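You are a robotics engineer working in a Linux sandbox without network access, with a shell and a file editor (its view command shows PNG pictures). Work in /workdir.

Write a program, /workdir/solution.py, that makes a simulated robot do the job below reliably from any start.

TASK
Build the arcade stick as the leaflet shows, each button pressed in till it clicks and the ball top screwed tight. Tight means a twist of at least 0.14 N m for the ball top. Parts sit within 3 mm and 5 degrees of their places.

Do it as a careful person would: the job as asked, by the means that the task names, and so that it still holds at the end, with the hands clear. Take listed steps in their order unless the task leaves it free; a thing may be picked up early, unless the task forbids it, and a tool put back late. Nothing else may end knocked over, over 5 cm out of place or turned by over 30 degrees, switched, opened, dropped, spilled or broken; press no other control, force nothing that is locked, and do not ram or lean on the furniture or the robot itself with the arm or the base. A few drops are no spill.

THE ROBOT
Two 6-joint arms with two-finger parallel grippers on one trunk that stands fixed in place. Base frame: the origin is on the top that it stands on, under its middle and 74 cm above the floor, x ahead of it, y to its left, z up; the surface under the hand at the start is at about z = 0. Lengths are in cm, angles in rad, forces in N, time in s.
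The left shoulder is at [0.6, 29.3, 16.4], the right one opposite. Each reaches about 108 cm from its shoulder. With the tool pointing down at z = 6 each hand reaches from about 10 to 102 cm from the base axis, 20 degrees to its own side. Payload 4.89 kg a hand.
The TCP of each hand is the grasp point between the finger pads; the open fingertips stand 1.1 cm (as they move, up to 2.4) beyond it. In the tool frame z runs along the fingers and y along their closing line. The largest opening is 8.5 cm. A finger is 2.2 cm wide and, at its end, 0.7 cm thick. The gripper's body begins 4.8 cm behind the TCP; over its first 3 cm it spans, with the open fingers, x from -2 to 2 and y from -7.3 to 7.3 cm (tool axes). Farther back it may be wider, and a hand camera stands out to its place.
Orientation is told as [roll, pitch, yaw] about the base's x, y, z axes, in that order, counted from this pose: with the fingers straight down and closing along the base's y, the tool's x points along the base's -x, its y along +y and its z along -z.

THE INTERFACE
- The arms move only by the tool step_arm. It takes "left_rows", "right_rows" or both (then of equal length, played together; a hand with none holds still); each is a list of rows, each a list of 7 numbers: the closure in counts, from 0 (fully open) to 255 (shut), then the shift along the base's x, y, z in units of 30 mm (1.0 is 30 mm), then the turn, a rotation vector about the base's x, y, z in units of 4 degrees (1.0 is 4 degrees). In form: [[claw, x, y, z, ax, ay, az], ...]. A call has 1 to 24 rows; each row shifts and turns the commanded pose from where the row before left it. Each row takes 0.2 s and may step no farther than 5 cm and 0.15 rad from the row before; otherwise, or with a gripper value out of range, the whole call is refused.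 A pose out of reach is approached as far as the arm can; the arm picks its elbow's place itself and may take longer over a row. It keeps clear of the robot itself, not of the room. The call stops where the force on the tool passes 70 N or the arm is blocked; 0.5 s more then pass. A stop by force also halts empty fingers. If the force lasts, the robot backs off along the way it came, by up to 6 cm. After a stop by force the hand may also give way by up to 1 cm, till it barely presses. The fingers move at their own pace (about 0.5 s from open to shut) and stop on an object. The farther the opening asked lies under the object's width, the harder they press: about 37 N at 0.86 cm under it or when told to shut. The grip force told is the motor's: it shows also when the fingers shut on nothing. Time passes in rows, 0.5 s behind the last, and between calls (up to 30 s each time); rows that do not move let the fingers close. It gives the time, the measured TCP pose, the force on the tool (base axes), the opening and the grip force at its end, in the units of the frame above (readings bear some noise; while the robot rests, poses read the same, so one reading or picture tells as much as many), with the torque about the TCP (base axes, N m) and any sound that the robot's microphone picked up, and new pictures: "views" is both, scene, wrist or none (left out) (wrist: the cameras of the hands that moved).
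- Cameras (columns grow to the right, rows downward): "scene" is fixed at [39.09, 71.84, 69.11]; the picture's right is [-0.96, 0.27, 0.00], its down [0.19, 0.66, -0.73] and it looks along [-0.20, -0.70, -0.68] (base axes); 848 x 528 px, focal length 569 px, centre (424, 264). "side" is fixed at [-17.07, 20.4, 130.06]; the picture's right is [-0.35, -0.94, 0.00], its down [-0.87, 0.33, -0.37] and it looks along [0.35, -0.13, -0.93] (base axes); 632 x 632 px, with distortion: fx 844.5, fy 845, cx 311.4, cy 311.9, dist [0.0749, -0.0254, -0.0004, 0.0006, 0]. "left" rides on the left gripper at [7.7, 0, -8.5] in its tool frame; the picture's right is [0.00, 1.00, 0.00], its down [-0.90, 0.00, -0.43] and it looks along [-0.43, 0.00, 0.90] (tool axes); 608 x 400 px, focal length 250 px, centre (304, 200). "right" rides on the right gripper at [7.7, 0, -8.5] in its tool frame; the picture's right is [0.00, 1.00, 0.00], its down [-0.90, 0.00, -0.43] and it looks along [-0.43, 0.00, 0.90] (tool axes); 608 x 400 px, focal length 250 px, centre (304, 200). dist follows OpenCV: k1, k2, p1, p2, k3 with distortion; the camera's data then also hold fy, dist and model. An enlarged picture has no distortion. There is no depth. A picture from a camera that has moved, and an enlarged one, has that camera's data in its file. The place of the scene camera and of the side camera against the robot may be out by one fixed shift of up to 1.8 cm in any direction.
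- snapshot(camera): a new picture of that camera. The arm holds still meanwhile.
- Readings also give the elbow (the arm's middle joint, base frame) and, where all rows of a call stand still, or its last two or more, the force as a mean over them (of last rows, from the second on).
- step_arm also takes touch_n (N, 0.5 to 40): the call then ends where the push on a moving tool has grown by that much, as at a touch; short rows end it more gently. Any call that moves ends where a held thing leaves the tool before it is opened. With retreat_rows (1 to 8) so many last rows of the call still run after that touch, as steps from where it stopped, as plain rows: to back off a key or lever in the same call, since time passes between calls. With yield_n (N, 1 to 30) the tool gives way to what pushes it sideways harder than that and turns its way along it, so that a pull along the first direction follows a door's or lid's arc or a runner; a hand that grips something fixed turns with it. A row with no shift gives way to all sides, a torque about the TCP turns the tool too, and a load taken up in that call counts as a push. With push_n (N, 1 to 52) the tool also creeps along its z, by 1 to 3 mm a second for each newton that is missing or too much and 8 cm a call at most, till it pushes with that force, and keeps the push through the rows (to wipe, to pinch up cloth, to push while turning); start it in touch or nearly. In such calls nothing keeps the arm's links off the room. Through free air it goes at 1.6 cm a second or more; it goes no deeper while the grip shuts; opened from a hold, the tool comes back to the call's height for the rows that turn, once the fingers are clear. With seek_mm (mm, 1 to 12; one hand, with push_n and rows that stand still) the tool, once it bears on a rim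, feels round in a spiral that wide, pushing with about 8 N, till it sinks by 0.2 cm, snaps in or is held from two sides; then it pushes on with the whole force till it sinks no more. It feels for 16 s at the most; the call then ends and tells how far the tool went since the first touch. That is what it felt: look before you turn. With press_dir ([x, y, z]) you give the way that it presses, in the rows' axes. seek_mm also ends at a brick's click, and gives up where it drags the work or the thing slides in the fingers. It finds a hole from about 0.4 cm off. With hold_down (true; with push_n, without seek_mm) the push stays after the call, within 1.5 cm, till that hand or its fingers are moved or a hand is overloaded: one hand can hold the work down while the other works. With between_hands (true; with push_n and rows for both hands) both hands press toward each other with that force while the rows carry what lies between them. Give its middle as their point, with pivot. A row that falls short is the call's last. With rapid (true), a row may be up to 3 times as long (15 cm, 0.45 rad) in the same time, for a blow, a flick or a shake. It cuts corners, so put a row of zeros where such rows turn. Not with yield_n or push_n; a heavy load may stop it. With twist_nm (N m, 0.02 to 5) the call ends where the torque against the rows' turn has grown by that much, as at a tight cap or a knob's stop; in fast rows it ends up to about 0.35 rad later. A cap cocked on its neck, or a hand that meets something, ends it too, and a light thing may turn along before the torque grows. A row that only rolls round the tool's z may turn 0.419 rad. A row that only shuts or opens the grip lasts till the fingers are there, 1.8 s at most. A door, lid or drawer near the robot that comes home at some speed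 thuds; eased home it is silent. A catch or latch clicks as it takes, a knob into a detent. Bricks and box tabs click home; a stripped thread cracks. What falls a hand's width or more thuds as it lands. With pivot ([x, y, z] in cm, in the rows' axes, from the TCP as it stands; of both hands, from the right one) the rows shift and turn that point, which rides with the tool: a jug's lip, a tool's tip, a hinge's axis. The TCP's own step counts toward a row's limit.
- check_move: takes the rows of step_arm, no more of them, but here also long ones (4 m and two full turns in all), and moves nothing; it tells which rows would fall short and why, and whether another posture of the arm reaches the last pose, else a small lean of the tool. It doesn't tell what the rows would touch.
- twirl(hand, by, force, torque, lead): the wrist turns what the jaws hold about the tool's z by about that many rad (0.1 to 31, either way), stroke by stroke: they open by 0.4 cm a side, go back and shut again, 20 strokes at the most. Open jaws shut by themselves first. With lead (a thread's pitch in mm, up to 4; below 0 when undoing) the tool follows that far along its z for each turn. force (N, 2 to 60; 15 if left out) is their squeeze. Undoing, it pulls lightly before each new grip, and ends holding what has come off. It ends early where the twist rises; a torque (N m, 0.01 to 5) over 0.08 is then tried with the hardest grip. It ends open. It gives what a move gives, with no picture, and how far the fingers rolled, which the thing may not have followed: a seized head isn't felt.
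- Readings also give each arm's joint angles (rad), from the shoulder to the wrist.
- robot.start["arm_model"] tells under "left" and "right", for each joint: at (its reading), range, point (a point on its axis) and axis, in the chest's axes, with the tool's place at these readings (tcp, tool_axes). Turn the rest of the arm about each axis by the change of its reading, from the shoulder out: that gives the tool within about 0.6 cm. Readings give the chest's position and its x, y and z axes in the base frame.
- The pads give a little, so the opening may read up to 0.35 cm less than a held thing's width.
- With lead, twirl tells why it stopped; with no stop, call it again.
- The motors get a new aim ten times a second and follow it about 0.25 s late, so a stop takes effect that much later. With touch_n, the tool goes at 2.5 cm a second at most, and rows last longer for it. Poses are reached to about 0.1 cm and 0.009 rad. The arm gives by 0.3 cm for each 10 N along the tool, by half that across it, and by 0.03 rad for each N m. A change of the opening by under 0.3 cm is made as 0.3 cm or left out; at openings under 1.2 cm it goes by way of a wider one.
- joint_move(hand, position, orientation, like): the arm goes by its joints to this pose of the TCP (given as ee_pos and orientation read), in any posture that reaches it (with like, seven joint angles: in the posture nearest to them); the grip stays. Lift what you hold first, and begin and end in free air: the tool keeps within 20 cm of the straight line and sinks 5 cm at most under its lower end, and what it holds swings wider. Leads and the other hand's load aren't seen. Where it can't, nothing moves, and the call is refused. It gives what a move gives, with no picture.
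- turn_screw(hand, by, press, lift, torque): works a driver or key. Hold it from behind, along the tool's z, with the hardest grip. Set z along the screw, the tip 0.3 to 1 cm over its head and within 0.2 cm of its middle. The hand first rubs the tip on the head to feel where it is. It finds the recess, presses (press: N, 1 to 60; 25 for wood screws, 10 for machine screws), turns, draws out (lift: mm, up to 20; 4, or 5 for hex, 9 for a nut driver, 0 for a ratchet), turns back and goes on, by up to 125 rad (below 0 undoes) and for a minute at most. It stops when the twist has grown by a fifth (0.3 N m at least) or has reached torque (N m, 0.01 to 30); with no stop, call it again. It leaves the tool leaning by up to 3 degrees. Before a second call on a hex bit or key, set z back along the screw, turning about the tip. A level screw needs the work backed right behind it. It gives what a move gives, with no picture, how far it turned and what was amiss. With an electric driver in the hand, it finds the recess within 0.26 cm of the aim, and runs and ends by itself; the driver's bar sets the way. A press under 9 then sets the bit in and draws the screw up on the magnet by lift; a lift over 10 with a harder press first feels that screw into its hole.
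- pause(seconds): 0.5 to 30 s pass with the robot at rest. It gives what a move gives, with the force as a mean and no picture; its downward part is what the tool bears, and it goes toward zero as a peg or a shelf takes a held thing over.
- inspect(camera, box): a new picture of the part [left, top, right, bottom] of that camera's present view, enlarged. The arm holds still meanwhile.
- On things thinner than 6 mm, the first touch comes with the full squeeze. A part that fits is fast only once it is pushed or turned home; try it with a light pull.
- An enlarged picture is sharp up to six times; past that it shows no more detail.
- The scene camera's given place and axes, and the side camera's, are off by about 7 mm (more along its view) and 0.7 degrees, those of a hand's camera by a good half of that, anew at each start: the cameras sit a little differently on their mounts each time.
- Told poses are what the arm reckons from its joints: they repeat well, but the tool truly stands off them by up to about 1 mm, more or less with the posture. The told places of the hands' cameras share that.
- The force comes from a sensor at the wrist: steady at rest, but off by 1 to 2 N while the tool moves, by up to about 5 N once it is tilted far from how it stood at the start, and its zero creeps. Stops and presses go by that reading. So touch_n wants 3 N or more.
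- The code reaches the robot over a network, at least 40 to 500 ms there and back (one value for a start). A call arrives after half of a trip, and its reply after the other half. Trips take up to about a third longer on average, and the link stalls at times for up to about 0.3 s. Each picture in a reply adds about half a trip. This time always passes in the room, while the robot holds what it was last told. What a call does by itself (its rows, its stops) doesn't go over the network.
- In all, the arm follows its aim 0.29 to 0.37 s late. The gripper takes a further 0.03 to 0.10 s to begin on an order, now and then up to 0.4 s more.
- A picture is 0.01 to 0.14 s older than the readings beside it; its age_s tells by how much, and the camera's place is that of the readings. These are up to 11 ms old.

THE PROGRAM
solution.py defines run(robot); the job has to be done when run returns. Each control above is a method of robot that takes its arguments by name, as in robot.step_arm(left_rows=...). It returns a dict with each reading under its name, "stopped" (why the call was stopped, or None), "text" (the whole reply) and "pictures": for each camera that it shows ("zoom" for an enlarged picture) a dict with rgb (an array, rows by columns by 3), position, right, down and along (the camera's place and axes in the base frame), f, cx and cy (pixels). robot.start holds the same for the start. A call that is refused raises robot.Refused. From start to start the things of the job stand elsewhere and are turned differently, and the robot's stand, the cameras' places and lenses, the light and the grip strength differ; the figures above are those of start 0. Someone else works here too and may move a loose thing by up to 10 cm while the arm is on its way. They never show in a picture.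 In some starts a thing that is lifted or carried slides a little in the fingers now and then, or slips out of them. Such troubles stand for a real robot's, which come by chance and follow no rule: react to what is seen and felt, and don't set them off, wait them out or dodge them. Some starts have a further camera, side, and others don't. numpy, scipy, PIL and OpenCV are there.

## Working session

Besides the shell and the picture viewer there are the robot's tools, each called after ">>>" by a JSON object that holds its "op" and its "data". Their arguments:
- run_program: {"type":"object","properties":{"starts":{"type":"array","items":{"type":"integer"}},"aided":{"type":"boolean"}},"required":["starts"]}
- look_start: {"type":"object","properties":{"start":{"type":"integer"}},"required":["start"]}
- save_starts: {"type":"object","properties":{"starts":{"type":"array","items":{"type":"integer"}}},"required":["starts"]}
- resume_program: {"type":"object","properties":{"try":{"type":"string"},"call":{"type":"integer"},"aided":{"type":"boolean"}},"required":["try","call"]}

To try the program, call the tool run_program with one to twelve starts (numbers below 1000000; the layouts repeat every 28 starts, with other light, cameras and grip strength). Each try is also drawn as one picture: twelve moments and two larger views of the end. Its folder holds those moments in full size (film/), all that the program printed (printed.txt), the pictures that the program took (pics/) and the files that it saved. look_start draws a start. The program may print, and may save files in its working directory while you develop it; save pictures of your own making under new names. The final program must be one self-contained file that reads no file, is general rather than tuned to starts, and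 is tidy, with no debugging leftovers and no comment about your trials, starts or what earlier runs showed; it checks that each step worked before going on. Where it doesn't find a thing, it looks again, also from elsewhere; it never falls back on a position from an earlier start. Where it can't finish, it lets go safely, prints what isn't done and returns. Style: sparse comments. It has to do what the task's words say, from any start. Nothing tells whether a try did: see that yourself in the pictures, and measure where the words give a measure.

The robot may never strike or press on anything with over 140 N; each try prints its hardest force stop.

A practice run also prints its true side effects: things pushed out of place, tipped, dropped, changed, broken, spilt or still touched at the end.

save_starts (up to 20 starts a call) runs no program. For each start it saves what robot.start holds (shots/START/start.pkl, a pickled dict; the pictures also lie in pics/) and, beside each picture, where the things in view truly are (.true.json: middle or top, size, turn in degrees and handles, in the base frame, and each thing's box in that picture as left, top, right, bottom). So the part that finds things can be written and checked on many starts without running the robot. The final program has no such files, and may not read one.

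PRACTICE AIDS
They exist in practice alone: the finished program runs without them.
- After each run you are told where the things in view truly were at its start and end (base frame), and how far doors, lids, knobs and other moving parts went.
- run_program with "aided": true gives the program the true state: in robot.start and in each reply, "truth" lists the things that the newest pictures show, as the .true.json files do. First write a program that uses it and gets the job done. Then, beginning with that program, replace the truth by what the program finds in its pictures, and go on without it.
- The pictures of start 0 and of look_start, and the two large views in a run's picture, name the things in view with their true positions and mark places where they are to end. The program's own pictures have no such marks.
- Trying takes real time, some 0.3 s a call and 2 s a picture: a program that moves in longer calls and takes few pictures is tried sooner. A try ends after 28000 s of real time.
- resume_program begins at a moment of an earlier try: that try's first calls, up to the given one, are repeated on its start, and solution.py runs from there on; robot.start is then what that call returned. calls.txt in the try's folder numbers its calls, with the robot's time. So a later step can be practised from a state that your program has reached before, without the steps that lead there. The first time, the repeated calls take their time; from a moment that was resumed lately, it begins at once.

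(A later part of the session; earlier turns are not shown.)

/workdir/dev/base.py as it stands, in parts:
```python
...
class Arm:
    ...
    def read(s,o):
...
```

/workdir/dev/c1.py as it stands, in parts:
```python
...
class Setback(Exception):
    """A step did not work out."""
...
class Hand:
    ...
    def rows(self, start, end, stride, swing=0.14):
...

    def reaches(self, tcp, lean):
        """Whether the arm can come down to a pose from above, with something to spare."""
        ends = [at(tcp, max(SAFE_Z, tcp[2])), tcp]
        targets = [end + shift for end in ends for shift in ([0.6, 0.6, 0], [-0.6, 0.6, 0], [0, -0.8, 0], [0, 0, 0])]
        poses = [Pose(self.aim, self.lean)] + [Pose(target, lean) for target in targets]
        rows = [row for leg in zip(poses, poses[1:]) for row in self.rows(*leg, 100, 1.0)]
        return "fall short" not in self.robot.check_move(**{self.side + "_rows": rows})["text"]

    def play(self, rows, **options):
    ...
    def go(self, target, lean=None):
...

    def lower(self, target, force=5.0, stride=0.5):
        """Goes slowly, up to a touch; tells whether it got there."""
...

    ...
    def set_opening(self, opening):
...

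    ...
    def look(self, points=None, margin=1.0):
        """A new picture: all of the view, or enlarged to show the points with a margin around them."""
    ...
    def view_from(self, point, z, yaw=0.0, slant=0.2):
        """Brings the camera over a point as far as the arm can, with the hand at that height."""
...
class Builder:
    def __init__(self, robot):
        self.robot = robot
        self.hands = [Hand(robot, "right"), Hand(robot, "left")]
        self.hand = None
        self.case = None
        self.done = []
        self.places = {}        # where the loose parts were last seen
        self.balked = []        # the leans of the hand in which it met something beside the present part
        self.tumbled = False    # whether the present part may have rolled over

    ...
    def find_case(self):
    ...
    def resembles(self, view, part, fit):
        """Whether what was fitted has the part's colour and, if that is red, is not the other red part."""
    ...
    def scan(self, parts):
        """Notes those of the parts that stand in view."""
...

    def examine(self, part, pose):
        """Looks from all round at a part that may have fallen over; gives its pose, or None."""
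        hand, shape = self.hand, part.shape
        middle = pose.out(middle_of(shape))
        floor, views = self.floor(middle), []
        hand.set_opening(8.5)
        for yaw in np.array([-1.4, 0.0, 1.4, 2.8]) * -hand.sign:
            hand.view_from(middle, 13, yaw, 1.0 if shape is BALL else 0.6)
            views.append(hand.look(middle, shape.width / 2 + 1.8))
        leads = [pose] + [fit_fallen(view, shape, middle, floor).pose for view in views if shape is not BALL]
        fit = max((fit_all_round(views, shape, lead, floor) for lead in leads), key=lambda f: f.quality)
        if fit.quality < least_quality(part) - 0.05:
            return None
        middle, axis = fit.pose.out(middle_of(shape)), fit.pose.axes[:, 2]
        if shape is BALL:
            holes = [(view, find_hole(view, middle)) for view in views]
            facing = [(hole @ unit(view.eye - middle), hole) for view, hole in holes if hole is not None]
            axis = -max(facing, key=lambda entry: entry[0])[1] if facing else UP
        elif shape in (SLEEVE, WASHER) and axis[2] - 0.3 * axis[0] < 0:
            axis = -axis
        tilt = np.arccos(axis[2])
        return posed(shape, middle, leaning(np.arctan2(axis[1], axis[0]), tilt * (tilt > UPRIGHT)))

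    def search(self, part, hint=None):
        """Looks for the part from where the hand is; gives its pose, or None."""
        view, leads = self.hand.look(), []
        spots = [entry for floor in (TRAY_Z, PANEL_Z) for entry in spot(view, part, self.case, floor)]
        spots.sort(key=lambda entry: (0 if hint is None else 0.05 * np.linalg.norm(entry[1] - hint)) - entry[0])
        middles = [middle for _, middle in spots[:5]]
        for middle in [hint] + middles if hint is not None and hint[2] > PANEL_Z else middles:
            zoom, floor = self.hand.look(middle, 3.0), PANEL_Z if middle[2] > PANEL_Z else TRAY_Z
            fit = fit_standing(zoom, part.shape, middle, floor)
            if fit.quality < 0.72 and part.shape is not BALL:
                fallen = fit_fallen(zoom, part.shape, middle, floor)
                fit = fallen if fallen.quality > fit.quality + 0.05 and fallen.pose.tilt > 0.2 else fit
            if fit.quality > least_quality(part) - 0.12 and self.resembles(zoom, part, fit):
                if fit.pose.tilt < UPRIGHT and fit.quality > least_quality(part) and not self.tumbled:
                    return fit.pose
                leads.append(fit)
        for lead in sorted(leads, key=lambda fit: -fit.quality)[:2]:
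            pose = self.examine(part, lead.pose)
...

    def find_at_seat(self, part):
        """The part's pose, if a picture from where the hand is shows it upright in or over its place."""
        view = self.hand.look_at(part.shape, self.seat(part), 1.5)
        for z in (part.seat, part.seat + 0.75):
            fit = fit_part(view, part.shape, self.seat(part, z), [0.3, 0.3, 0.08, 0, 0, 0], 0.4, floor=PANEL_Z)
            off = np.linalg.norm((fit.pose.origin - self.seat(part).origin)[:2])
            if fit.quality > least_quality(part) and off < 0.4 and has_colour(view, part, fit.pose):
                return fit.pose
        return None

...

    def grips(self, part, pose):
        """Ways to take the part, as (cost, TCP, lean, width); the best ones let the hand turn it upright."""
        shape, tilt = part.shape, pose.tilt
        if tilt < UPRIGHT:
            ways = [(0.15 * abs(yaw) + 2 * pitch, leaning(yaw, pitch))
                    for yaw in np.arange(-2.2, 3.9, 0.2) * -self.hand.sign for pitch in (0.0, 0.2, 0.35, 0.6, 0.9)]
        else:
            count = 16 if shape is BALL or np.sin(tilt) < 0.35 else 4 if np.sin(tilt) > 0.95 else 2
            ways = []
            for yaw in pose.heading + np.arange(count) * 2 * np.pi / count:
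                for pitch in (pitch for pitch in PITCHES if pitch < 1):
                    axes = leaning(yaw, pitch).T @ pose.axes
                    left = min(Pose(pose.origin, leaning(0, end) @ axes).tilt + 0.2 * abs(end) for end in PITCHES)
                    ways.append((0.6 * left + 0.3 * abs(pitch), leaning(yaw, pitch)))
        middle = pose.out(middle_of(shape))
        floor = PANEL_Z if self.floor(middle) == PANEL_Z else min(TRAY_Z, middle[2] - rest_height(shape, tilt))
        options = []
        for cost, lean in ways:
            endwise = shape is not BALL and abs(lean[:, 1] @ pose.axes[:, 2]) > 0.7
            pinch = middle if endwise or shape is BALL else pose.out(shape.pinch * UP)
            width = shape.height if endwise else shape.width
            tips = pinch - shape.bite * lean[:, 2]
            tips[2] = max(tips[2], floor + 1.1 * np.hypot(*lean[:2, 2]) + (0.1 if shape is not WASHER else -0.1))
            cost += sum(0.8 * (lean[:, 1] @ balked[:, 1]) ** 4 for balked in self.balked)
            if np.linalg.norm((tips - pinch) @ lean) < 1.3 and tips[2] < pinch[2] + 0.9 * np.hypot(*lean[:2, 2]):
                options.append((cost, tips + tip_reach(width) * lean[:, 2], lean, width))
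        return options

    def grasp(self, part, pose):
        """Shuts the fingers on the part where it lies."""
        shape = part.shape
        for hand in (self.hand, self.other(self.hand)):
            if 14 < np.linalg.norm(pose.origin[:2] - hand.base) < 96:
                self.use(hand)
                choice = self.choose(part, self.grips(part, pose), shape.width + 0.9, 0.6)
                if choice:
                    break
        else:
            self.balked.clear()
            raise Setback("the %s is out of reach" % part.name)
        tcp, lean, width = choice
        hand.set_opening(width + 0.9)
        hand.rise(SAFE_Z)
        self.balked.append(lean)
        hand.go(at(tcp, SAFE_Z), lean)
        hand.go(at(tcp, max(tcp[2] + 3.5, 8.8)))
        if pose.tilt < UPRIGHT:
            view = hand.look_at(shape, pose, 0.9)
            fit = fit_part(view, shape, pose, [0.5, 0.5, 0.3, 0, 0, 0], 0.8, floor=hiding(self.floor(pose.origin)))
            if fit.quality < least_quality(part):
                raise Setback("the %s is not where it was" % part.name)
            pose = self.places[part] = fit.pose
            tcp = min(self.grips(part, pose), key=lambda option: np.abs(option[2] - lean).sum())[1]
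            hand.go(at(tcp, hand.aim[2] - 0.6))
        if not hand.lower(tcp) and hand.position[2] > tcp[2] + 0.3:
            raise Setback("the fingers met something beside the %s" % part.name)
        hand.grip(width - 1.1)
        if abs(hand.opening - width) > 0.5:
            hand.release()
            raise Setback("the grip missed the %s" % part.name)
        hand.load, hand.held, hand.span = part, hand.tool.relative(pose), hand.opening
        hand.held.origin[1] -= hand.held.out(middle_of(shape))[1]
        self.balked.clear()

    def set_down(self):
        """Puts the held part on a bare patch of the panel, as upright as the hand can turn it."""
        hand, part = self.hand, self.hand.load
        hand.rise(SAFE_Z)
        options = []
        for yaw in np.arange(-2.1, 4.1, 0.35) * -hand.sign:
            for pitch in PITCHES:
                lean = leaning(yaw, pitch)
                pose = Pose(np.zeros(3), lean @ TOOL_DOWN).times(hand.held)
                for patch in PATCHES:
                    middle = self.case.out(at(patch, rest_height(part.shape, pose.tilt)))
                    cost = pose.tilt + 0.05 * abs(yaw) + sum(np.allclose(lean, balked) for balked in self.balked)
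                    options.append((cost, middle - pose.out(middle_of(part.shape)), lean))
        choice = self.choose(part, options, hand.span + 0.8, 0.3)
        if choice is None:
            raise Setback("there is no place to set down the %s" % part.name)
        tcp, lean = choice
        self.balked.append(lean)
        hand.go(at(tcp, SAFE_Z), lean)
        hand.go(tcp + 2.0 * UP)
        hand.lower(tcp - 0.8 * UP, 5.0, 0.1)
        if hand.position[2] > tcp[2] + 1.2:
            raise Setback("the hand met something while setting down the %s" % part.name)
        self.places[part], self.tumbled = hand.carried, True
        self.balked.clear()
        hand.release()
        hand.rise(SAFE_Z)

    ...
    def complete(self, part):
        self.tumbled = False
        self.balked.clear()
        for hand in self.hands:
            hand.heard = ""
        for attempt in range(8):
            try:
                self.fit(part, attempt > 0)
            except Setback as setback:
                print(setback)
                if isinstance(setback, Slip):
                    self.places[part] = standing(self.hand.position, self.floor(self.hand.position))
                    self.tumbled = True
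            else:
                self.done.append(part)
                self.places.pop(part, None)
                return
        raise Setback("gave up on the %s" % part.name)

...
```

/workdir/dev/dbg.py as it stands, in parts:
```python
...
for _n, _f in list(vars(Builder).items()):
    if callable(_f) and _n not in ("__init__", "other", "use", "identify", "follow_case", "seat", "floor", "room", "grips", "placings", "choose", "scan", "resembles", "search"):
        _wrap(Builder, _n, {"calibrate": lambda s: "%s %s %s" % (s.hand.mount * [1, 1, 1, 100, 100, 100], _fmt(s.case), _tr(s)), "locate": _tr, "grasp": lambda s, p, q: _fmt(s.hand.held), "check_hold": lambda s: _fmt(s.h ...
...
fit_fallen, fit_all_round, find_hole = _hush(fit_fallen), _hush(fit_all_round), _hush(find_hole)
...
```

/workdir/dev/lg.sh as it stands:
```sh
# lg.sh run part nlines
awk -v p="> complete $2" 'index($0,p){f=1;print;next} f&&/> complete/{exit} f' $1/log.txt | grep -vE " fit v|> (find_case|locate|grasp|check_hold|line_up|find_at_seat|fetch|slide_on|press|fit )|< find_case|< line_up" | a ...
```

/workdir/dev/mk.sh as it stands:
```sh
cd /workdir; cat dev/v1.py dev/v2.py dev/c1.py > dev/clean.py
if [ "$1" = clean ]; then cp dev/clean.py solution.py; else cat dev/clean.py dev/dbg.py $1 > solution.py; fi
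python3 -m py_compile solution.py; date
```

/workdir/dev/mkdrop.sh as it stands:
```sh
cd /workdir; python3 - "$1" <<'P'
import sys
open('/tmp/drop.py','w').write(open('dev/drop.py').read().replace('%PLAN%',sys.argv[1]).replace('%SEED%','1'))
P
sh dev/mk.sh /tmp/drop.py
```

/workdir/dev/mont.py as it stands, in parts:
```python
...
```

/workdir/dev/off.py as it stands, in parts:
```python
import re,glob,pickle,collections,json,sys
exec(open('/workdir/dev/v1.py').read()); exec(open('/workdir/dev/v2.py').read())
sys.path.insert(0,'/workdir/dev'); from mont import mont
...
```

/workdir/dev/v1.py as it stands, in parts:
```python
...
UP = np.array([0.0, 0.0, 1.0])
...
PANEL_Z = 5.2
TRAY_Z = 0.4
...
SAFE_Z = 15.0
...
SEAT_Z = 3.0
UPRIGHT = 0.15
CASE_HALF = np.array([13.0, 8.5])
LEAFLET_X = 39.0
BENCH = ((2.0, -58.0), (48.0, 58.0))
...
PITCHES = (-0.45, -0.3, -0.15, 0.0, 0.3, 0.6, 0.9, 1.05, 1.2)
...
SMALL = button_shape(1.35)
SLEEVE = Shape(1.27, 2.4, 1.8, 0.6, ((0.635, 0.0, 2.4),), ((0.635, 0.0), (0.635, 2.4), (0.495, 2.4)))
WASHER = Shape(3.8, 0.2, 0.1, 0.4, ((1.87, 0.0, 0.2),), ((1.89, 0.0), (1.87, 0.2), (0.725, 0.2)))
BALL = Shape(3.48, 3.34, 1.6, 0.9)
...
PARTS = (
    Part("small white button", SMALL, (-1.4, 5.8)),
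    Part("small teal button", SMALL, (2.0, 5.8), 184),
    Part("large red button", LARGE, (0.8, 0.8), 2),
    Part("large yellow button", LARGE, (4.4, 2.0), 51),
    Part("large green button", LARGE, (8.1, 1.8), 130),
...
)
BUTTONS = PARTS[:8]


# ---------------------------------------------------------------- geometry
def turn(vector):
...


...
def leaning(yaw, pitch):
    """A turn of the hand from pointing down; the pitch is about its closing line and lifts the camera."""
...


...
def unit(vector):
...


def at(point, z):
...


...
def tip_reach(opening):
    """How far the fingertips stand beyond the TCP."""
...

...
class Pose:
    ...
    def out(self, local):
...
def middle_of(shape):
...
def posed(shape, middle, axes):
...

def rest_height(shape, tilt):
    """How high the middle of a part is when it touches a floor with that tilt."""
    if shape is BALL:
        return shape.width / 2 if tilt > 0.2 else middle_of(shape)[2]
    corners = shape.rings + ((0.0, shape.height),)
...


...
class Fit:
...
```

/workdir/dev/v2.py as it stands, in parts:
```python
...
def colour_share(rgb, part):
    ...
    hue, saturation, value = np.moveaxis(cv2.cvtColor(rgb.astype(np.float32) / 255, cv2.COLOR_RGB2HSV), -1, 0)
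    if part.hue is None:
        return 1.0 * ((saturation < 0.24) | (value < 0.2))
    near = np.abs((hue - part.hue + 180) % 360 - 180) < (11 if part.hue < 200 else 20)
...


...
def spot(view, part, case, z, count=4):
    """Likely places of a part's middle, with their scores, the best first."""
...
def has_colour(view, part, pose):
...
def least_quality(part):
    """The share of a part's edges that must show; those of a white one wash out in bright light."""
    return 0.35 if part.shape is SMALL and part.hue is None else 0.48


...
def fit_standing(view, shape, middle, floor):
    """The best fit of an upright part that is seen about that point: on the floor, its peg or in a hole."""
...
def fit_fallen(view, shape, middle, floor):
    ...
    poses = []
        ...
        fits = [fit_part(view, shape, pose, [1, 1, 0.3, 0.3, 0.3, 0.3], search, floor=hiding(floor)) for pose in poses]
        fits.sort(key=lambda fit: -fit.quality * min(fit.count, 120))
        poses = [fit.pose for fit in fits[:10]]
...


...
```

```bash
cd /workdir && sed -i "s/'stops so far: 1, the hardest at 70 N',\? \?//" runs/022_start45/log.txt && W=170 sh dev/lg.sh runs/022_start45 "ball" 900 | grep -E "SETB|< examine|< set_down|twirl|< find_at|< screw|seek" | sed 's/{.hand.*lead.: 1.0}//' | head -50
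```

```text
769 890 SETBACK let go of the ball top
774 896 < find_at_seat None TRUE [31.0, 28.9, 2.1] tilt 149 z[-0.5, 4.6] yaw -87.0
788 911 < examine P([31.7 29.27 3.61] ax[-0.47, -0.193, -0.862] yaw22.3) TRUE [31.0, 28.9, 2.1] tilt 149 z[-0.5, 4.6] yaw -87.0
809 946 < set_down None P([24.89 0.28 5.91] ax[-0.409, 0.709, 0.574] yaw119.5)
822 964 < examine P([24.17 1.6 5.38] ax[0.0, 0.0, 1.0] yaw0.0) TRUE [24.2, 1.5, 6.9] tilt 56 z[4.1, 9.6] yaw -138.0
848 1007 {'push_n': 8, 'seek_mm': 3, 'press_dir': [0, 0, -1]} [18.85, 0.63, 11.67] F [0.0, 0.8, 7.2] w 3.39 g 19.7 ['the right tool went since the first touch: [0.27, -0.
857 1030 {'push_n': 8, 'seek_mm': 3, 'press_dir': [0, 0, -1]} [18.9, 0.54, 11.68] F [0.0, -0.7, 7.7] w 3.39 g 20.1 ['the right tool went since the first touch: [0.34, -0.
857 1030 SETBACK the ball top would not go into place
864 1045 < set_down None P([24.43 0.88 5.45] ax[-0.181, 0.314, 0.932] yaw-60.4)
877 1062 < examine P([23.65 1.36 5.35] ax[0.0, 0.0, 1.0] yaw0.0) TRUE [23.7, 1.3, 6.9] tilt 40 z[4.2, 9.6] yaw -151.0
902 1104 {'push_n': 8, 'seek_mm': 3, 'press_dir': [0, 0, -1]} [18.86, 0.6, 11.55] F [0.3, 2.0, 6.8] w 3.39 g 18.1 ['the right tool went since the first touch: [0.31, 0.0,
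911 1127 {'push_n': 8, 'seek_mm': 3, 'press_dir': [0, 0, -1]} [18.92, 0.54, 11.51] F [-0.6, 1.9, 7.4] w 3.39 g 17.8 ['the right tool went since the first touch: [0.32, -0
911 1127 SETBACK the ball top would not go into place
918 1142 < set_down None P([24.51 0.83 5.46] ax[-0.19, 0.306, 0.933] yaw-59.9)
931 1159 < examine P([23.05 2.78 7.23] ax[0.638, -0.76, -0.123] yaw130.0) TRUE [24.1, 1.4, 6.9] tilt 101 z[4.3, 9.5] yaw -129.0
946 1186 < set_down None P([20.27 4.96 5.47] ax[-0.336, 0.002, 0.942] yaw179.9)
959 1201 < examine P([19.34 5.54 5.35] ax[0.0, 0.0, 1.0] yaw0.0) TRUE [19.4, 5.5, 6.9] tilt 40 z[4.2, 9.6] yaw 32.0
984 1243 {'push_n': 8, 'seek_mm': 3, 'press_dir': [0, 0, -1]} [18.92, 0.59, 11.55] F [0.0, 2.1, 8.2] w 3.44 g 19.7 ['the right tool went since the first touch: [0.29, -0.
993 1266 {'push_n': 8, 'seek_mm': 3, 'press_dir': [0, 0, -1]} [18.66, 0.83, 11.31] F [0.8, -1.4, 8.2] w 3.44 g 19.2 ['the right tool went since the first touch: [0.02, 0.
994 1287 twirl  [18.64, 0.73, 10.99] F [0.4, -1.0, 0.7] w 0.0 g 16.9 ['fingers rolled: 1.745', 'stroke
1002 1294 SETBACK the ball top did not come tight
1007 1301 < find_at_seat None TRUE [19.6, 8.3, 6.9] tilt 82 z[4.5, 9.4] yaw -157.0
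1021 1315 < examine P([19.17 9.91 6.78] ax[0.202, -0.966, 0.162] yaw-78.2) TRUE [19.6, 8.3, 6.9] tilt 82 z[4.5, 9.4] yaw -157.0
1036 1341 < set_down None P([24.49 0.2 5.86] ax[-0.205, 0.699, 0.685] yaw172.8)
1049 1355 < examine P([23.81 1.34 5.37] ax[0.0, 0.0, 1.0] yaw0.0) TRUE [23.8, 1.3, 6.9] tilt 56 z[4.1, 9.6] yaw 149.0
1074 1397 {'push_n': 8, 'seek_mm': 3, 'press_dir': [0, 0, -1]} [18.88, 0.63, 11.54] F [0.7, -0.2, 8.0] w 3.36 g 18.9 ['the right tool went since the first touch: [0.28, 0
1083 1420 {'push_n': 8, 'seek_mm': 3, 'press_dir': [0, 0, -1]} [18.94, 0.61, 11.48] F [-0.8, 0.7, 7.2] w 3.36 g 18.6 ['the right tool went since the first touch: [0.31, 0
1083 1420 SETBACK the ball top would not go into place
1090 1434 < set_down None P([24.51 0.9 5.46] ax[-0.187, 0.314, 0.931] yaw-59.9)
1103 1452 < examine P([24.15 1.28 5.37] ax[0.0, 0.0, 1.0] yaw0.0) TRUE [24.2, 1.2, 6.9] tilt 54 z[4.1, 9.6] yaw 106.0
1128 1493 {'push_n': 8, 'seek_mm': 3, 'press_dir': [0, 0, -1]} [18.71, 0.83, 11.55] F [-2.4, -0.6, 8.2] w 3.39 g 19.5 ['the right tool went since the first touch: [0.11, 
1137 1516 {'push_n': 8, 'seek_mm': 3, 'press_dir': [0, 0, -1]} [19.0, 0.59, 11.46] F [0.2, 1.4, 7.3] w 3.36 g 19.7 ['the right tool went since the first touch: [0.35, -0.
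1137 1516 SETBACK the ball top would not go into place
1144 1531 < set_down None P([24.44 0.82 5.5 ] ax[-0.178, 0.317, 0.932] yaw-60.0)
1157 1548 < examine P([23.36 2.69 7.84] ax[0.56, -0.653, -0.51] yaw130.6) TRUE [24.3, 1.5, 6.9] tilt 124 z[4.1, 9.7] yaw 17.0
1172 1576 < set_down None P([24.7 0.62 5.59] ax[-0.28, 0.496, 0.822] yaw119.6)
1185 1593 < examine P([23.89 1.53 5.37] ax[0.0, 0.0, 1.0] yaw0.0) TRUE [23.9, 1.4, 6.9] tilt 40 z[4.2, 9.6] yaw -130.0
1210 1635 {'push_n': 8, 'seek_mm': 3, 'press_dir': [0, 0, -1]} [18.98, 0.53, 11.62] F [-0.2, 2.2, 7.7] w 3.36 g 19.2 ['the right tool went since the first touch: [0.3, -0
1219 1658 {'push_n': 8, 'seek_mm': 3, 'press_dir': [0, 0, -1]} [18.95, 0.61, 11.55] F [0.0, 1.1, 7.6] w 3.36 g 19.2 ['the right tool went since the first touch: [0.3, 0.0
1219 1658 SETBACK the ball top would not go into place
1226 1672 < set_down None P([24.45 0.78 5.55] ax[-0.179, 0.316, 0.932] yaw-60.2)
1239 1689 < examine P([24.51 1.46 5.39] ax[0.0, 0.0, 1.0] yaw0.0) TRUE [24.6, 1.4, 6.9] tilt 63 z[4.1, 9.7] yaw -144.0
1264 1732 {'push_n': 8, 'seek_mm': 3, 'press_dir': [0, 0, -1]} [18.72, 0.88, 11.6] F [-2.1, 0.2, 8.1] w 3.39 g 18.6 ['the right tool went since the first touch: [0.14, 0.
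1273 1755 {'push_n': 8, 'seek_mm': 3, 'press_dir': [0, 0, -1]} [18.42, 0.46, 11.4] F [-0.2, -2.1, 8.5] w 3.39 g 18.5 ['the right tool went since the first touch: [-0.15, 
1273 1755 SETBACK the ball top would not go into place
1273 1755 SETBACK gave up on the ball top
1280 1770 < set_down None P([24.44 0.93 5.49] ax[-0.178, 0.317, 0.932] yaw-60.3)
```

```bash
cd /workdir && W=170 sh dev/lg.sh runs/022_start58 "ball" 900 | grep -E "SETB|< examine|< set_down|twirl|< find_at|< screw|seek|< fit" | sed 's/{.hand.*lead.: 1.0}//' | head -30; echo; W=170 sh dev/lg.sh runs/022_start32 "small white" 900 | grep -E "SETB|< examine|< set_down|choose|touch" | head -24
```

```text
937 1272 SETBACK let go of the ball top
942 1277 < find_at_seat None TRUE [32.6, 36.9, 2.1] tilt 101 z[-0.3, 4.5] yaw -112.0
956 1293 < examine P([31.7 38.13 2.4 ] ax[0.624, -0.764, -0.166] yaw129.2) TRUE [32.6, 36.9, 2.1] tilt 101 z[-0.3, 4.5] yaw -112.0
969 1310 SETBACK the fingers met something beside the ball top
974 1317 < find_at_seat None TRUE [32.6, 36.9, 2.1] tilt 101 z[-0.3, 4.5] yaw -112.0
985 1333 < examine P([31.72 38.13 2.33] ax[0.627, -0.769, -0.123] yaw129.2) TRUE [32.6, 36.9, 2.1] tilt 101 z[-0.3, 4.5] yaw -112.0
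990 1342 SETBACK the fingers met something beside the ball top
995 1350 < find_at_seat None TRUE [32.6, 36.9, 2.1] tilt 101 z[-0.3, 4.5] yaw -112.0
1006 1366 < examine P([31.7 38.12 2.37] ax[0.635, -0.759, -0.144] yaw129.9) TRUE [32.6, 36.9, 2.1] tilt 101 z[-0.3, 4.5] yaw -112.0
1011 1376 SETBACK the fingers met something beside the ball top
1016 1382 < find_at_seat None TRUE [32.6, 36.9, 2.1] tilt 101 z[-0.3, 4.5] yaw -112.0
1027 1398 < examine P([31.71 38.13 2.35] ax[0.628, -0.766, -0.135] yaw129.4) TRUE [32.6, 36.9, 2.1] tilt 101 z[-0.3, 4.5] yaw -112.0
1032 1409 SETBACK the fingers met something beside the ball top
1037 1416 < find_at_seat None TRUE [32.6, 37.0, 2.1] tilt 101 z[-0.3, 4.5] yaw -112.0
1048 1431 < examine P([31.69 38.12 2.42] ax[0.642, -0.747, -0.173] yaw130.7) TRUE [32.6, 37.0, 2.1] tilt 101 z[-0.3, 4.5] yaw -112.0
1062 1457 < set_down None P([27.74 -0.32 5.68] ax[0.458, -0.414, 0.787] yaw-84.2)
1075 1476 < examine P([28.42 -0.95 5.26] ax[0.0, 0.0, 1.0] yaw0.0) TRUE [28.4, -0.9, 6.9] tilt 40 z[4.2, 9.6] yaw 116.0
1100 1519 {'push_n': 8, 'seek_mm': 3, 'press_dir': [0, 0, -1]} [33.88, -2.59, 11.67] F [3.4, 0.0, 7.9] w 3.43 g 24.9 ['the right tool went since the first touch: [0.03, -
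1109 1543 {'push_n': 8, 'seek_mm': 3, 'press_dir': [0, 0, -1]} [33.51, -2.11, 11.59] F [-1.9, -1.6, 8.2] w 3.43 g 24.1 ['the right tool went since the first touch: [-0.29
1109 1543 SETBACK the ball top would not go into place
1116 1559 < set_down None P([28.39 -0.46 5.47] ax[0.068, -0.357, 0.932] yaw100.4)
1129 1578 < examine P([27.99 -2.79 7.23] ax[0.251, 0.95, -0.184] yaw-104.8) TRUE [28.3, -1.2, 6.9] tilt 101 z[4.3, 9.5] yaw 159.0
1145 1614 < set_down None P([28.3 -0.37 5.31] ax[0.064, -0.389, 0.919] yaw-79.8)
1158 1633 < examine P([28.17 -0.43 5.2 ] ax[0.0, 0.0, 1.0] yaw0.0) TRUE [28.1, -0.4, 6.8] tilt 0 z[5.2, 8.5] yaw 40.0
1176 1720 twirl  [33.84, -2.4, 11.08] F [0.9, -0.7, 0.4] w 5.11 g 0.0 ['fingers rolled: 17.628', 'stro
1177 1783 twirl  [33.79, -2.36, 10.9] F [0.2, -0.7, 0.2] w 5.11 g 0.0 ['fingers rolled: 15.708', 'stro
1178 1828 twirl  [33.78, -2.33, 10.89] F [0.5, -0.6, 0.2] w 5.11 g 0.1 ['fingers rolled: 4.381', 'stro
1181 1832 < screw None twist 0.27
1183 1833 < find_at_seat P([33.68 -2.37 7.73] ax[-0.0, -0.0, 1.0] yaw-0.0) TRUE [33.7, -2.3, 9.4] tilt 0 z[7.7, 11.0] yaw 75.0
1183 1833 < fit None TRUE [33.7, -2.3, 9.4] tilt 0 z[7.7, 11.0] yaw 75.0

 45 47 choose [31.11 30.27 5.02] rpy [0. 0. 0.] room 1.08 wrist z 29
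 50 54 {'touch_n': 5.0} [31.2, 30.2, 4.7] F [0.2, 0.3, 0.3] w 3.6 g 0.0 []
 55 61 SETBACK let go of the small white button
 74 93 < examine P([23.02 28.13 1.42] ax[-0.175, -0.985, 0.0] yaw-100.1) TRUE [32.6, 33.5, 1.7] tilt 85 z[0.0, 3.4] yaw 169.0
 84 108 choose [22.61 25.82 3.29] rpy [0. 0. 1.39] room 0.56 wrist z 27
 87 118 {'touch_n': 5.0} [22.63, 25.89, 3.31] F [-0.1, -0.5, 0.4] w 3.6 g 0.0 []
 89 121 SETBACK the grip missed the small white button
109 153 < examine P([32.04 32.13 1.59] ax[0.545, 0.834, 0.089] yaw56.9) TRUE [32.7, 33.5, 1.7] tilt 85 z[0.0, 3.4] yaw 169.0
119 167 choose [32.88 33.42 3.58] rpy [0. 0. 2.56] room -0.40 wrist z 28
122 179 {'touch_n': 5.0} [32.92, 33.42, 5.15] F [0.4, -0.5, 1.8] w 4.0 g 0.2 ['touch']
122 179 SETBACK the fingers met something beside the small white button
142 214 < examine P([26.93 11.66 6.15] ax[0.99, 0.067, 0.125] yaw3.9) TRUE [32.6, 33.5, 1.7] tilt 85 z[-0.1, 3.4] yaw 166.0
143 214 choose [29.54 11.83 8.29] rpy [ 0. -0.15 -3.07] room 0.64 wrist z 32
147 230 {'touch_n': 5.0} [29.53, 11.89, 8.34] F [-0.2, 0.1, 0.8] w 3.6 g 0.0 []
149 233 SETBACK the grip missed the small white button
170 270 < examine P([26.66 10.26 5.94] ax[0.984, 0.067, 0.162] yaw3.9) TRUE [32.6, 33.5, 1.7] tilt 85 z[-0.1, 3.4] yaw 166.0
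171 270 choose [28.97 10.42 8.19] rpy [ 0. 0. -3.07] room 0.60 wrist z 32
175 286 {'touch_n': 5.0} [28.97, 10.4, 8.23] F [-0.1, -0.3, 0.3] w 3.55 g 0.0 []
177 289 SETBACK the grip missed the small white button
198 323 < examine P([27.05 10.5 5.33] ax[-0.105, 0.04, -0.994] yaw-21.0) TRUE [32.6, 33.5, 1.7] tilt 85 z[-0.1, 3.4] yaw 166.0
215 361 SETBACK the small white button is out of reach
235 392 < examine None TRUE [32.6, 33.5, 1.7] tilt 85 z[-0.1, 3.4] yaw 166.0
244 418 < examine None TRUE [32.6, 33.5, 1.7] tilt 85 z[-0.1, 3.4] yaw 166.0
262 459 < examine P([31.82 32.28 1.52] ax[0.548, 0.829, 0.108] yaw56.5) TRUE [32.6, 33.5, 1.7] tilt 85 z[-0.1, 3.4] yaw 166.0
```

```bash
cd /workdir && python3 - <<'P'
import re,glob
for d in sorted(glob.glob('runs/02[2]_*')):
    L=open(d+'/log.txt').read().split('\n'); qs=[]
    for l in L:
        if '> examine' in l: part=l.split('examine ')[1]; qs=[]
        m=re.search(r'fit \((v\d+).*fit_all_round.* q([\d.]+)',l)
        if m: qs.append(float(m.group(2))); v=m.group(1)
        if '< examine' in l and 'ball' not in part:
            m=re.search(r'P\(\[(.*?)\]',l); t=re.search(r'TRUE \[(.*?)\]',l)
            import numpy as np
            T=np.array(t.group(1).split(','),float)
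            dist=np.linalg.norm(np.array(m.group(1).split(),float)-T) if m else -1
            print(d[-2:],part[-12:],v,max(qs),'%.1f'%dist,end=' | ')
P
```

```text
32 white button v37 0.37 11.0 | 32 white button v56 0.52 1.5 | 32 white button v75 0.3 23.0 | 32 white button v88 0.4 24.4 | 32 white button v101 0.47 23.9 | 32 white button v118 0.28 -1.0 | 32 white button v122 0.18 -1.0 | 32 white button v133 0.55 1.5 | 32 white button v152 0.27 -1.0 | 32 white button v156 0.29 -1.0 | 32 white button v167 0.34 30.9 | 32 e red button v180 0.77 1.5 | 45 white button v32 0.56 1.5 | 45 white button v50 0.7 1.3 | 45 e red button v65 0.56 1.6 | 45 e red button v95 0.73 1.3 | 45 shaft sleeve v114 0.89 1.1 | 45 shaft sleeve v131 0.88 1.2 | 45 shaft sleeve v142 0.97 1.0 | 45 dust washer v161 0.97 0.3 | 45 dust washer v180 0.96 0.3 | 45 dust washer v193 0.97 0.3 | 45 dust washer v206 0.96 0.3 | 45 dust washer v219 0.97 0.3 | 45 dust washer v232 0.97 0.3 | 45 dust washer v245 0.97 0.3 | 58 white button v33 0.26 -1.0 | 58 white button v37 0.21 -1.0 | 58 white button v48 0.72 1.3 | 58 e red button v74 0.64 1.6 | 58 e red button v91 0.64 1.6 | 58 e red button v98 0.58 1.4 | 58 e red button v111 0.75 1.3 | 58 shaft sleeve v130 0.88 1.3 | 58 shaft sleeve v147 0.88 1.3 | 58 shaft sleeve v159 0.88 1.3 | 58 shaft sleeve v171 0.88 1.3 | 58 shaft sleeve v183 0.88 1.3 | 58 shaft sleeve v195 0.88 1.3 | 58 shaft sleeve v207 0.89 1.3 | 58 dust washer v217 0.29 -1.0 | 58 dust washer v221 0.73 0.2 | 58 dust washer v240 0.59 4.9 | 58 dust washer v259 0.77 8.7 | 58 dust washer v278 0.47 9.7 | 58 dust washer v297 0.66 4.1 | 58 dust washer v316 0.37 -1.0 | 58 dust washer v320 0.73 0.1 | 58 dust washer v339 0.94 0.1 | 58 dust washer v352 0.95 0.1 | 
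```

```bash
cd /workdir/runs/022_start32 && python3 ../../dev/mont.py /workdir/view/m.png 4 0.6 v037.png v038.png v039.png v040.png v056.png v057.png v058.png v059.png v101.png v102.png v103.png v104.png
```

```text
(no output)
```

View /workdir/view/m.png

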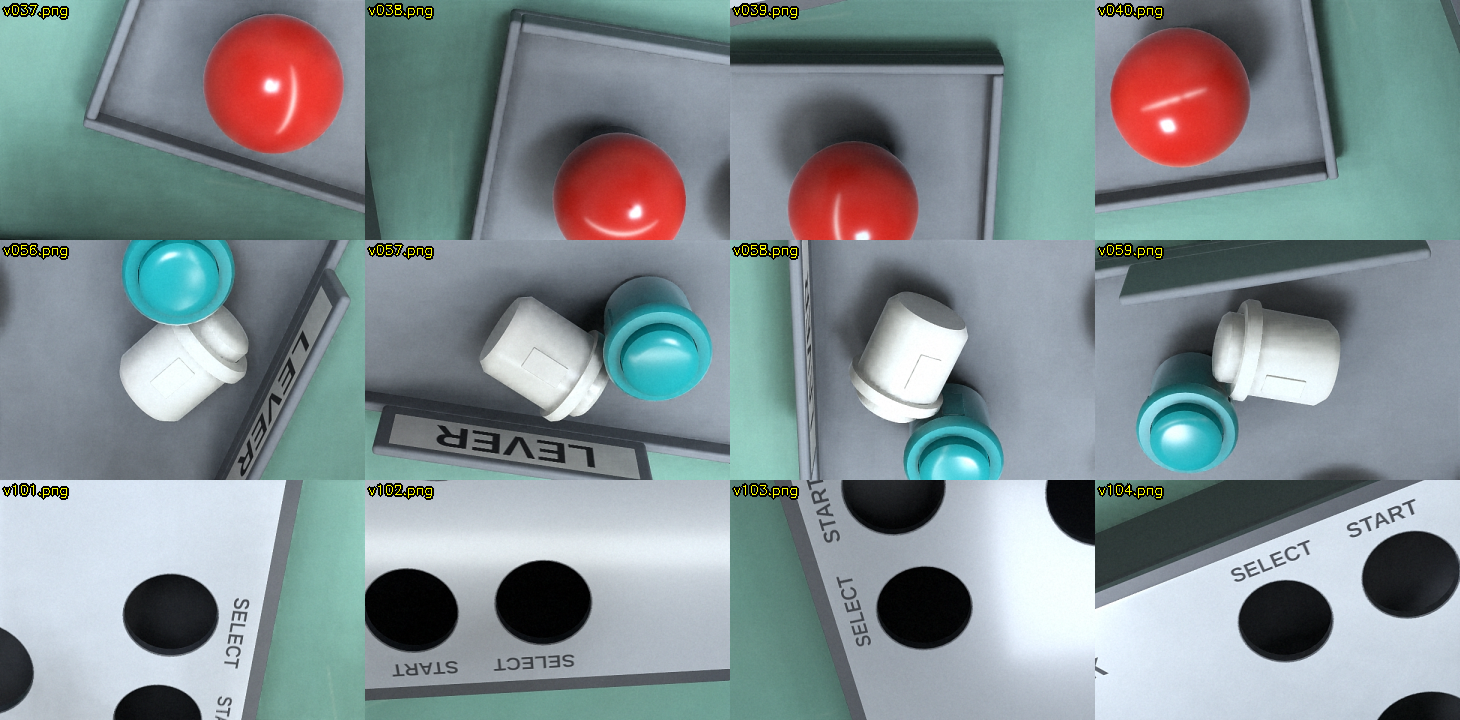

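```bash
cd /workdir && cp dev/c1.py dev/c1_b.py && python3 - <<'P'
import re
def sub(path, old, new):
    s=open(path).read(); assert s.count(old)==1, (path, old[:60], s.count(old)); open(path,'w').write(s.replace(old,new))
c='dev/c1.py'
sub(c,'''        rows = [row for leg in zip(poses, poses[1:]) for row in self.rows(*leg, 100, 1.0)]
        return "fall short" not in self.robot.check_move(**{self.side + "_rows": rows})["text"]
''','''        approach, *legs = [self.rows(*leg, 100, 1.0) for leg in zip(poses, poses[1:])]
        if any(len(leg) > 1 for leg in legs):   # the wrist would have to unwind on the way down
            return False
        return "fall short" not in self.robot.check_move(**{self.side + "_rows": sum(legs, approach)})["text"]
''')
s=open(c).read()
a=s.index('    def examine(self'); b=s.index('    def find_at_seat')
s=s[:a]+'''    def examine(self, part, pose):
        """Looks from all round at a part that may have fallen over."""
        hand, shape = self.hand, part.shape
        middle = pose.out(middle_of(shape))
        floor, views = self.floor(middle), []
        hand.set_opening(8.5)
        for yaw in np.array([-1.4, 0.0, 1.4, 2.8]) * -hand.sign:
            hand.view_from(middle, 13, yaw, 1.0 if shape is BALL else 0.6)
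            views.append(hand.look(middle, shape.width / 2 + 1.8))
        leads = [pose] + [fit_fallen(view, shape, middle, floor).pose for view in views if shape is not BALL]
        fit = max((fit_all_round(views, shape, lead, floor) for lead in leads), key=lambda f: f.quality)
        if sum(has_colour(view, part, fit.pose) for view in views) < 2 or not can_rest(shape, fit.pose):
            return Fit(pose)
        middle, axis = fit.pose.out(middle_of(shape)), fit.pose.axes[:, 2]
        if shape is BALL:
            holes = [(view, find_hole(view, middle)) for view in views]
            facing = [(hole @ unit(view.eye - middle), hole) for view, hole in holes if hole is not None]
            axis = -max(facing, key=lambda entry: entry[0])[1] if facing else UP
        elif shape in (SLEEVE, WASHER) and axis[2] - 0.3 * axis[0] < 0:
            axis = -axis
        return Fit(pointing(shape, middle, axis, UPRIGHT), fit.quality)

    def search(self, part, hint):
        """Looks for the part from where the hand is; gives the best fit."""
        view, leads = self.hand.look(), []
        spots = [entry for floor in (TRAY_Z, PANEL_Z) for entry in spot(view, part, self.case, floor)]
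        spots.sort(key=lambda entry: (0 if hint is None else 0.05 * np.linalg.norm(entry[1] - hint)) - entry[0])
        middles = [middle for _, middle in spots[:5]]
        for middle in [hint] + middles if hint is not None and hint[2] > PANEL_Z else middles:
            zoom, floor = self.hand.look(middle, 3.0), PANEL_Z if middle[2] > PANEL_Z else TRAY_Z
            fit = fit_standing(zoom, part.shape, middle, floor)
            if fit.quality < 0.72 and part.shape is not BALL:
                fallen = fit_fallen(zoom, part.shape, middle, floor)
                fit = fallen if fallen.quality > fit.quality + 0.05 and fallen.pose.tilt > 0.2 else fit
            if fit.quality > least_quality(part) - 0.12 and self.resembles(zoom, part, fit):
                if fit.pose.tilt < UPRIGHT and fit.quality > least_quality(part) and not self.tumbled:
                    return Fit(fit.pose, 1.0)
                leads.append(fit)
        best = Fit(None)
        for lead in sorted(leads, key=lambda fit: -fit.quality)[:2]:
            if best.quality < SURE:
                best = max(best, self.examine(part, lead.pose), key=lambda fit: fit.quality)
        return best

    def searches(self, part, last):
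        """Searches where the part was last seen, then all over the bench."""
        hand = self.hand
        if last:
            hand.view_from(last.origin, 16)
            yield self.search(part, last.out(middle_of(part.shape)))
        hand.set_opening(8.5)
        self.find_case()
        points = [np.array([x, self.case.origin[1] + y, 2.0]) for x, y in
                  ((26, 0), (26, 22), (26, -22), (14, 12), (14, -12), (26, 40), (26, -40))]
        points.sort(key=lambda point: np.linalg.norm(point - last.origin) if last else 0)
        for point, yaw in [(p, 0.0) for p in points] + [(p, yaw) for p in points[:3] for yaw in (1.4, -1.4)]:
            hand.view_from(point, 20, yaw)
            yield self.search(part, None)

    def locate(self, part):
        last, best = self.places.pop(part, None), Fit(None)
        for fit in self.searches(part, last):
            best = max(best, fit, key=lambda f: f.quality)
            if best.quality > SURE:
                break
        if best.quality < least_quality(part) - 0.05:
            raise Setback("the %s was not found" % part.name)
        pose = best.pose
        if part.shape is BALL and self.tumbled and last and pose.tilt < UPRIGHT:
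            pose = rolled(last, pose.out(middle_of(BALL)))
        self.places[part] = pose
        if self.floor(pose.origin) < PANEL_Z and (not last or np.linalg.norm(pose.origin - last.origin) > 1):
            self.hand.view_from(pose.origin, 16)
            self.scan([other for other in PARTS if other not in self.done and other is not part])
        return pose

'''+s[b:]
a=s.index('    def grips(self'); b=s.index('    def grasp(self')
s=s[:a]+'''    def leans(self, shape, pose):
        """Leans of the hand in which to take a part, with their costs; the best let the hand turn it upright."""
        if pose.tilt < UPRIGHT:
            return [(0.15 * abs(yaw) + 2 * pitch, leaning(yaw, pitch))
                    for yaw in np.arange(-2.2, 3.9, 0.2) * -self.hand.sign for pitch in (0.0, 0.2, 0.35, 0.6, 0.9)]
        count = 16 if shape is BALL or np.sin(pose.tilt) < 0.35 else 4 if np.sin(pose.tilt) > 0.95 else 2
        leans = []
        for yaw in pose.heading + np.arange(count) * 2 * np.pi / count:
            for pitch in (pitch for pitch in PITCHES if pitch < 1):
                axes = leaning(yaw, pitch).T @ pose.axes
                left = min(Pose(pose.origin, leaning(0, end) @ axes).tilt + 0.2 * abs(end) for end in PITCHES)
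                leans.append((0.6 * left + 0.3 * abs(pitch), leaning(yaw, pitch)))
        return leans

    def grips(self, part, pose):
        """Ways to take the part, as (cost, TCP, lean, width)."""
        shape, axis, middle = part.shape, pose.axes[:, 2], pose.out(middle_of(part.shape))
        floor = PANEL_Z if self.floor(middle) == PANEL_Z else min(TRAY_Z, middle[2] - rest_height(shape, pose.tilt))
        pinches = []
        for cost, lean in self.leans(shape, pose):
            if shape is not BALL and abs(lean[:, 1] @ axis) > 0.7:
                pinches.append((cost, lean, middle, shape.height))
                continue
            pinches.append((cost, lean, pose.out(shape.pinch * UP), shape.width))
            if part in BUTTONS and abs(lean[:, 2] @ axis) < 0.2:
                pinches.append((cost + 0.6, lean, pose.out(0.7 * UP), 2 * shape.drums[0][0]))
        options = []
        for cost, lean, pinch, width in pinches:
            tips, slant = pinch - shape.bite * lean[:, 2], np.hypot(*lean[:2, 2])
            lift = max(0.0, floor + 1.1 * slant - tips[2])      # what the floor leaves of the bite
            if lift * lean[2, 2] < shape.bite - 0.05 and lift * slant < 0.9:
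                tcp = tips + (lift - 0.4 * (lift > 0)) * UP + tip_reach(width) * lean[:, 2]
                cost += sum(0.8 * (lean[:, 1] @ other[:, 1]) ** 4 / (1 + 0.5 * np.sum((pinch - place)[:2] ** 2))
                            for place, other in self.balked)
                options.append((cost, tcp, lean, width))
        return options

'''+s[b:]
open(c,'w').write(s)
sub(c,'''        self.balked.append(lean)
        hand.go(at(tcp, SAFE_Z), lean)
        hand.go(at(tcp, max(tcp[2] + 3.5, 8.8)))''','''        self.balked.append((tcp - 2 * lean[:, 2], lean))
        hand.go(at(tcp, SAFE_Z), lean)
        hand.go(at(tcp, max(tcp[2] + 3.5, 8.8)))''')
sub(c,'''        if not hand.lower(tcp) and hand.position[2] > tcp[2] + 0.3:''','''        hand.lower(tcp)
        if hand.position[2] > tcp[2] + (0.3 if pose.tilt < UPRIGHT and shape is not WASHER else 0.9):''')
sub(c,'''sum(np.allclose(lean, balked) for balked in self.balked)''','''sum(np.allclose(lean, other) for _, other in self.balked)''')
sub(c,'''        self.balked.append(lean)
        hand.go(at(tcp, SAFE_Z), lean)
        hand.go(tcp + 2.0 * UP)''','''        self.balked.append((tcp, lean))
        hand.go(at(tcp, SAFE_Z), lean)
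        hand.go(tcp + 2.0 * UP)''')
sub(c,'''# the leans of the hand in which it met something beside the present part''','''# where and in which lean the hand met something beside the present part''')
sub(c,'''        for attempt in range(8):''','''        for attempt in range(14):''')
sub(c,'''            except Setback as setback:
                print(setback)''','''            except (Setback, self.robot.Refused) as setback:
                print(setback)''')
v='dev/v1.py'
sub(v,'UPRIGHT = 0.15\n','UPRIGHT = 0.15\nSURE = 0.48     # the share of a part\'s edges that must show for it to count as found\n')
sub(v,'BUTTONS = PARTS[:8]\n','BUTTONS = PARTS[:8]\nWHITE = PARTS[0]\n')
sub(v,'''def rest_height(''','''def pointing(shape, middle, axis, least_tilt):
    """The pose with that axis; upright if it is tilted by less than least_tilt."""
    tilt = np.arccos(np.clip(axis[2], -1, 1))
    return posed(shape, middle, leaning(np.arctan2(axis[1], axis[0]), tilt * (tilt > least_tilt)))


def rolled(pose, middle):
    """The ball's pose once it has rolled a short way to there; if nearly upright, it settles on its flat foot."""
    way = middle - pose.out(middle_of(BALL))
    axis = turn(np.cross(UP, way) / (BALL.width / 2)) @ pose.axes[:, 2]
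    return pointing(BALL, middle, axis if np.linalg.norm(way) < 2.5 else UP, 0.35)


def can_rest(shape, pose):
    return shape is not WASHER or np.sin(pose.tilt) < 0.9


def rest_height(''')
w='dev/v2.py'
sub(w,'''    if part.hue is None:
        return 1.0 * ((saturation < 0.24) | (value < 0.2))''','''    if part is WHITE:
        return 1.0 * ((saturation < 0.24) & (value > 0.3))
    if part.hue is None:
        return 1.0 * ((saturation < 0.24) | (value < 0.2))''')
sub(w,'''    """The share of a part's edges that must show; those of a white one wash out in bright light."""
    return 0.35 if part.shape is SMALL and part.hue is None else 0.48''','''    """The edges of the white button wash out in bright light."""
    return 0.35 if part is WHITE else SURE''')
sub(w,'''        fits.sort(key=lambda fit: -fit.quality * min(fit.count, 120))''','''        fits.sort(key=lambda fit: -fit.quality * min(fit.count, 120) * can_rest(shape, fit.pose))''')
d='dev/dbg.py'
sub(d,'"resembles", "search")','"resembles", "search", "searches", "leans")')
P
sh dev/mkdrop.sh '{"small white button":[("here",0)],"large red button":[("here",0.3)],"shaft sleeve":[("here",0.2)],"dust washer":[("here",0.3)],"ball top":[("here",0.3)]}'
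```

```text
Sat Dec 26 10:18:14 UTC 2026
```

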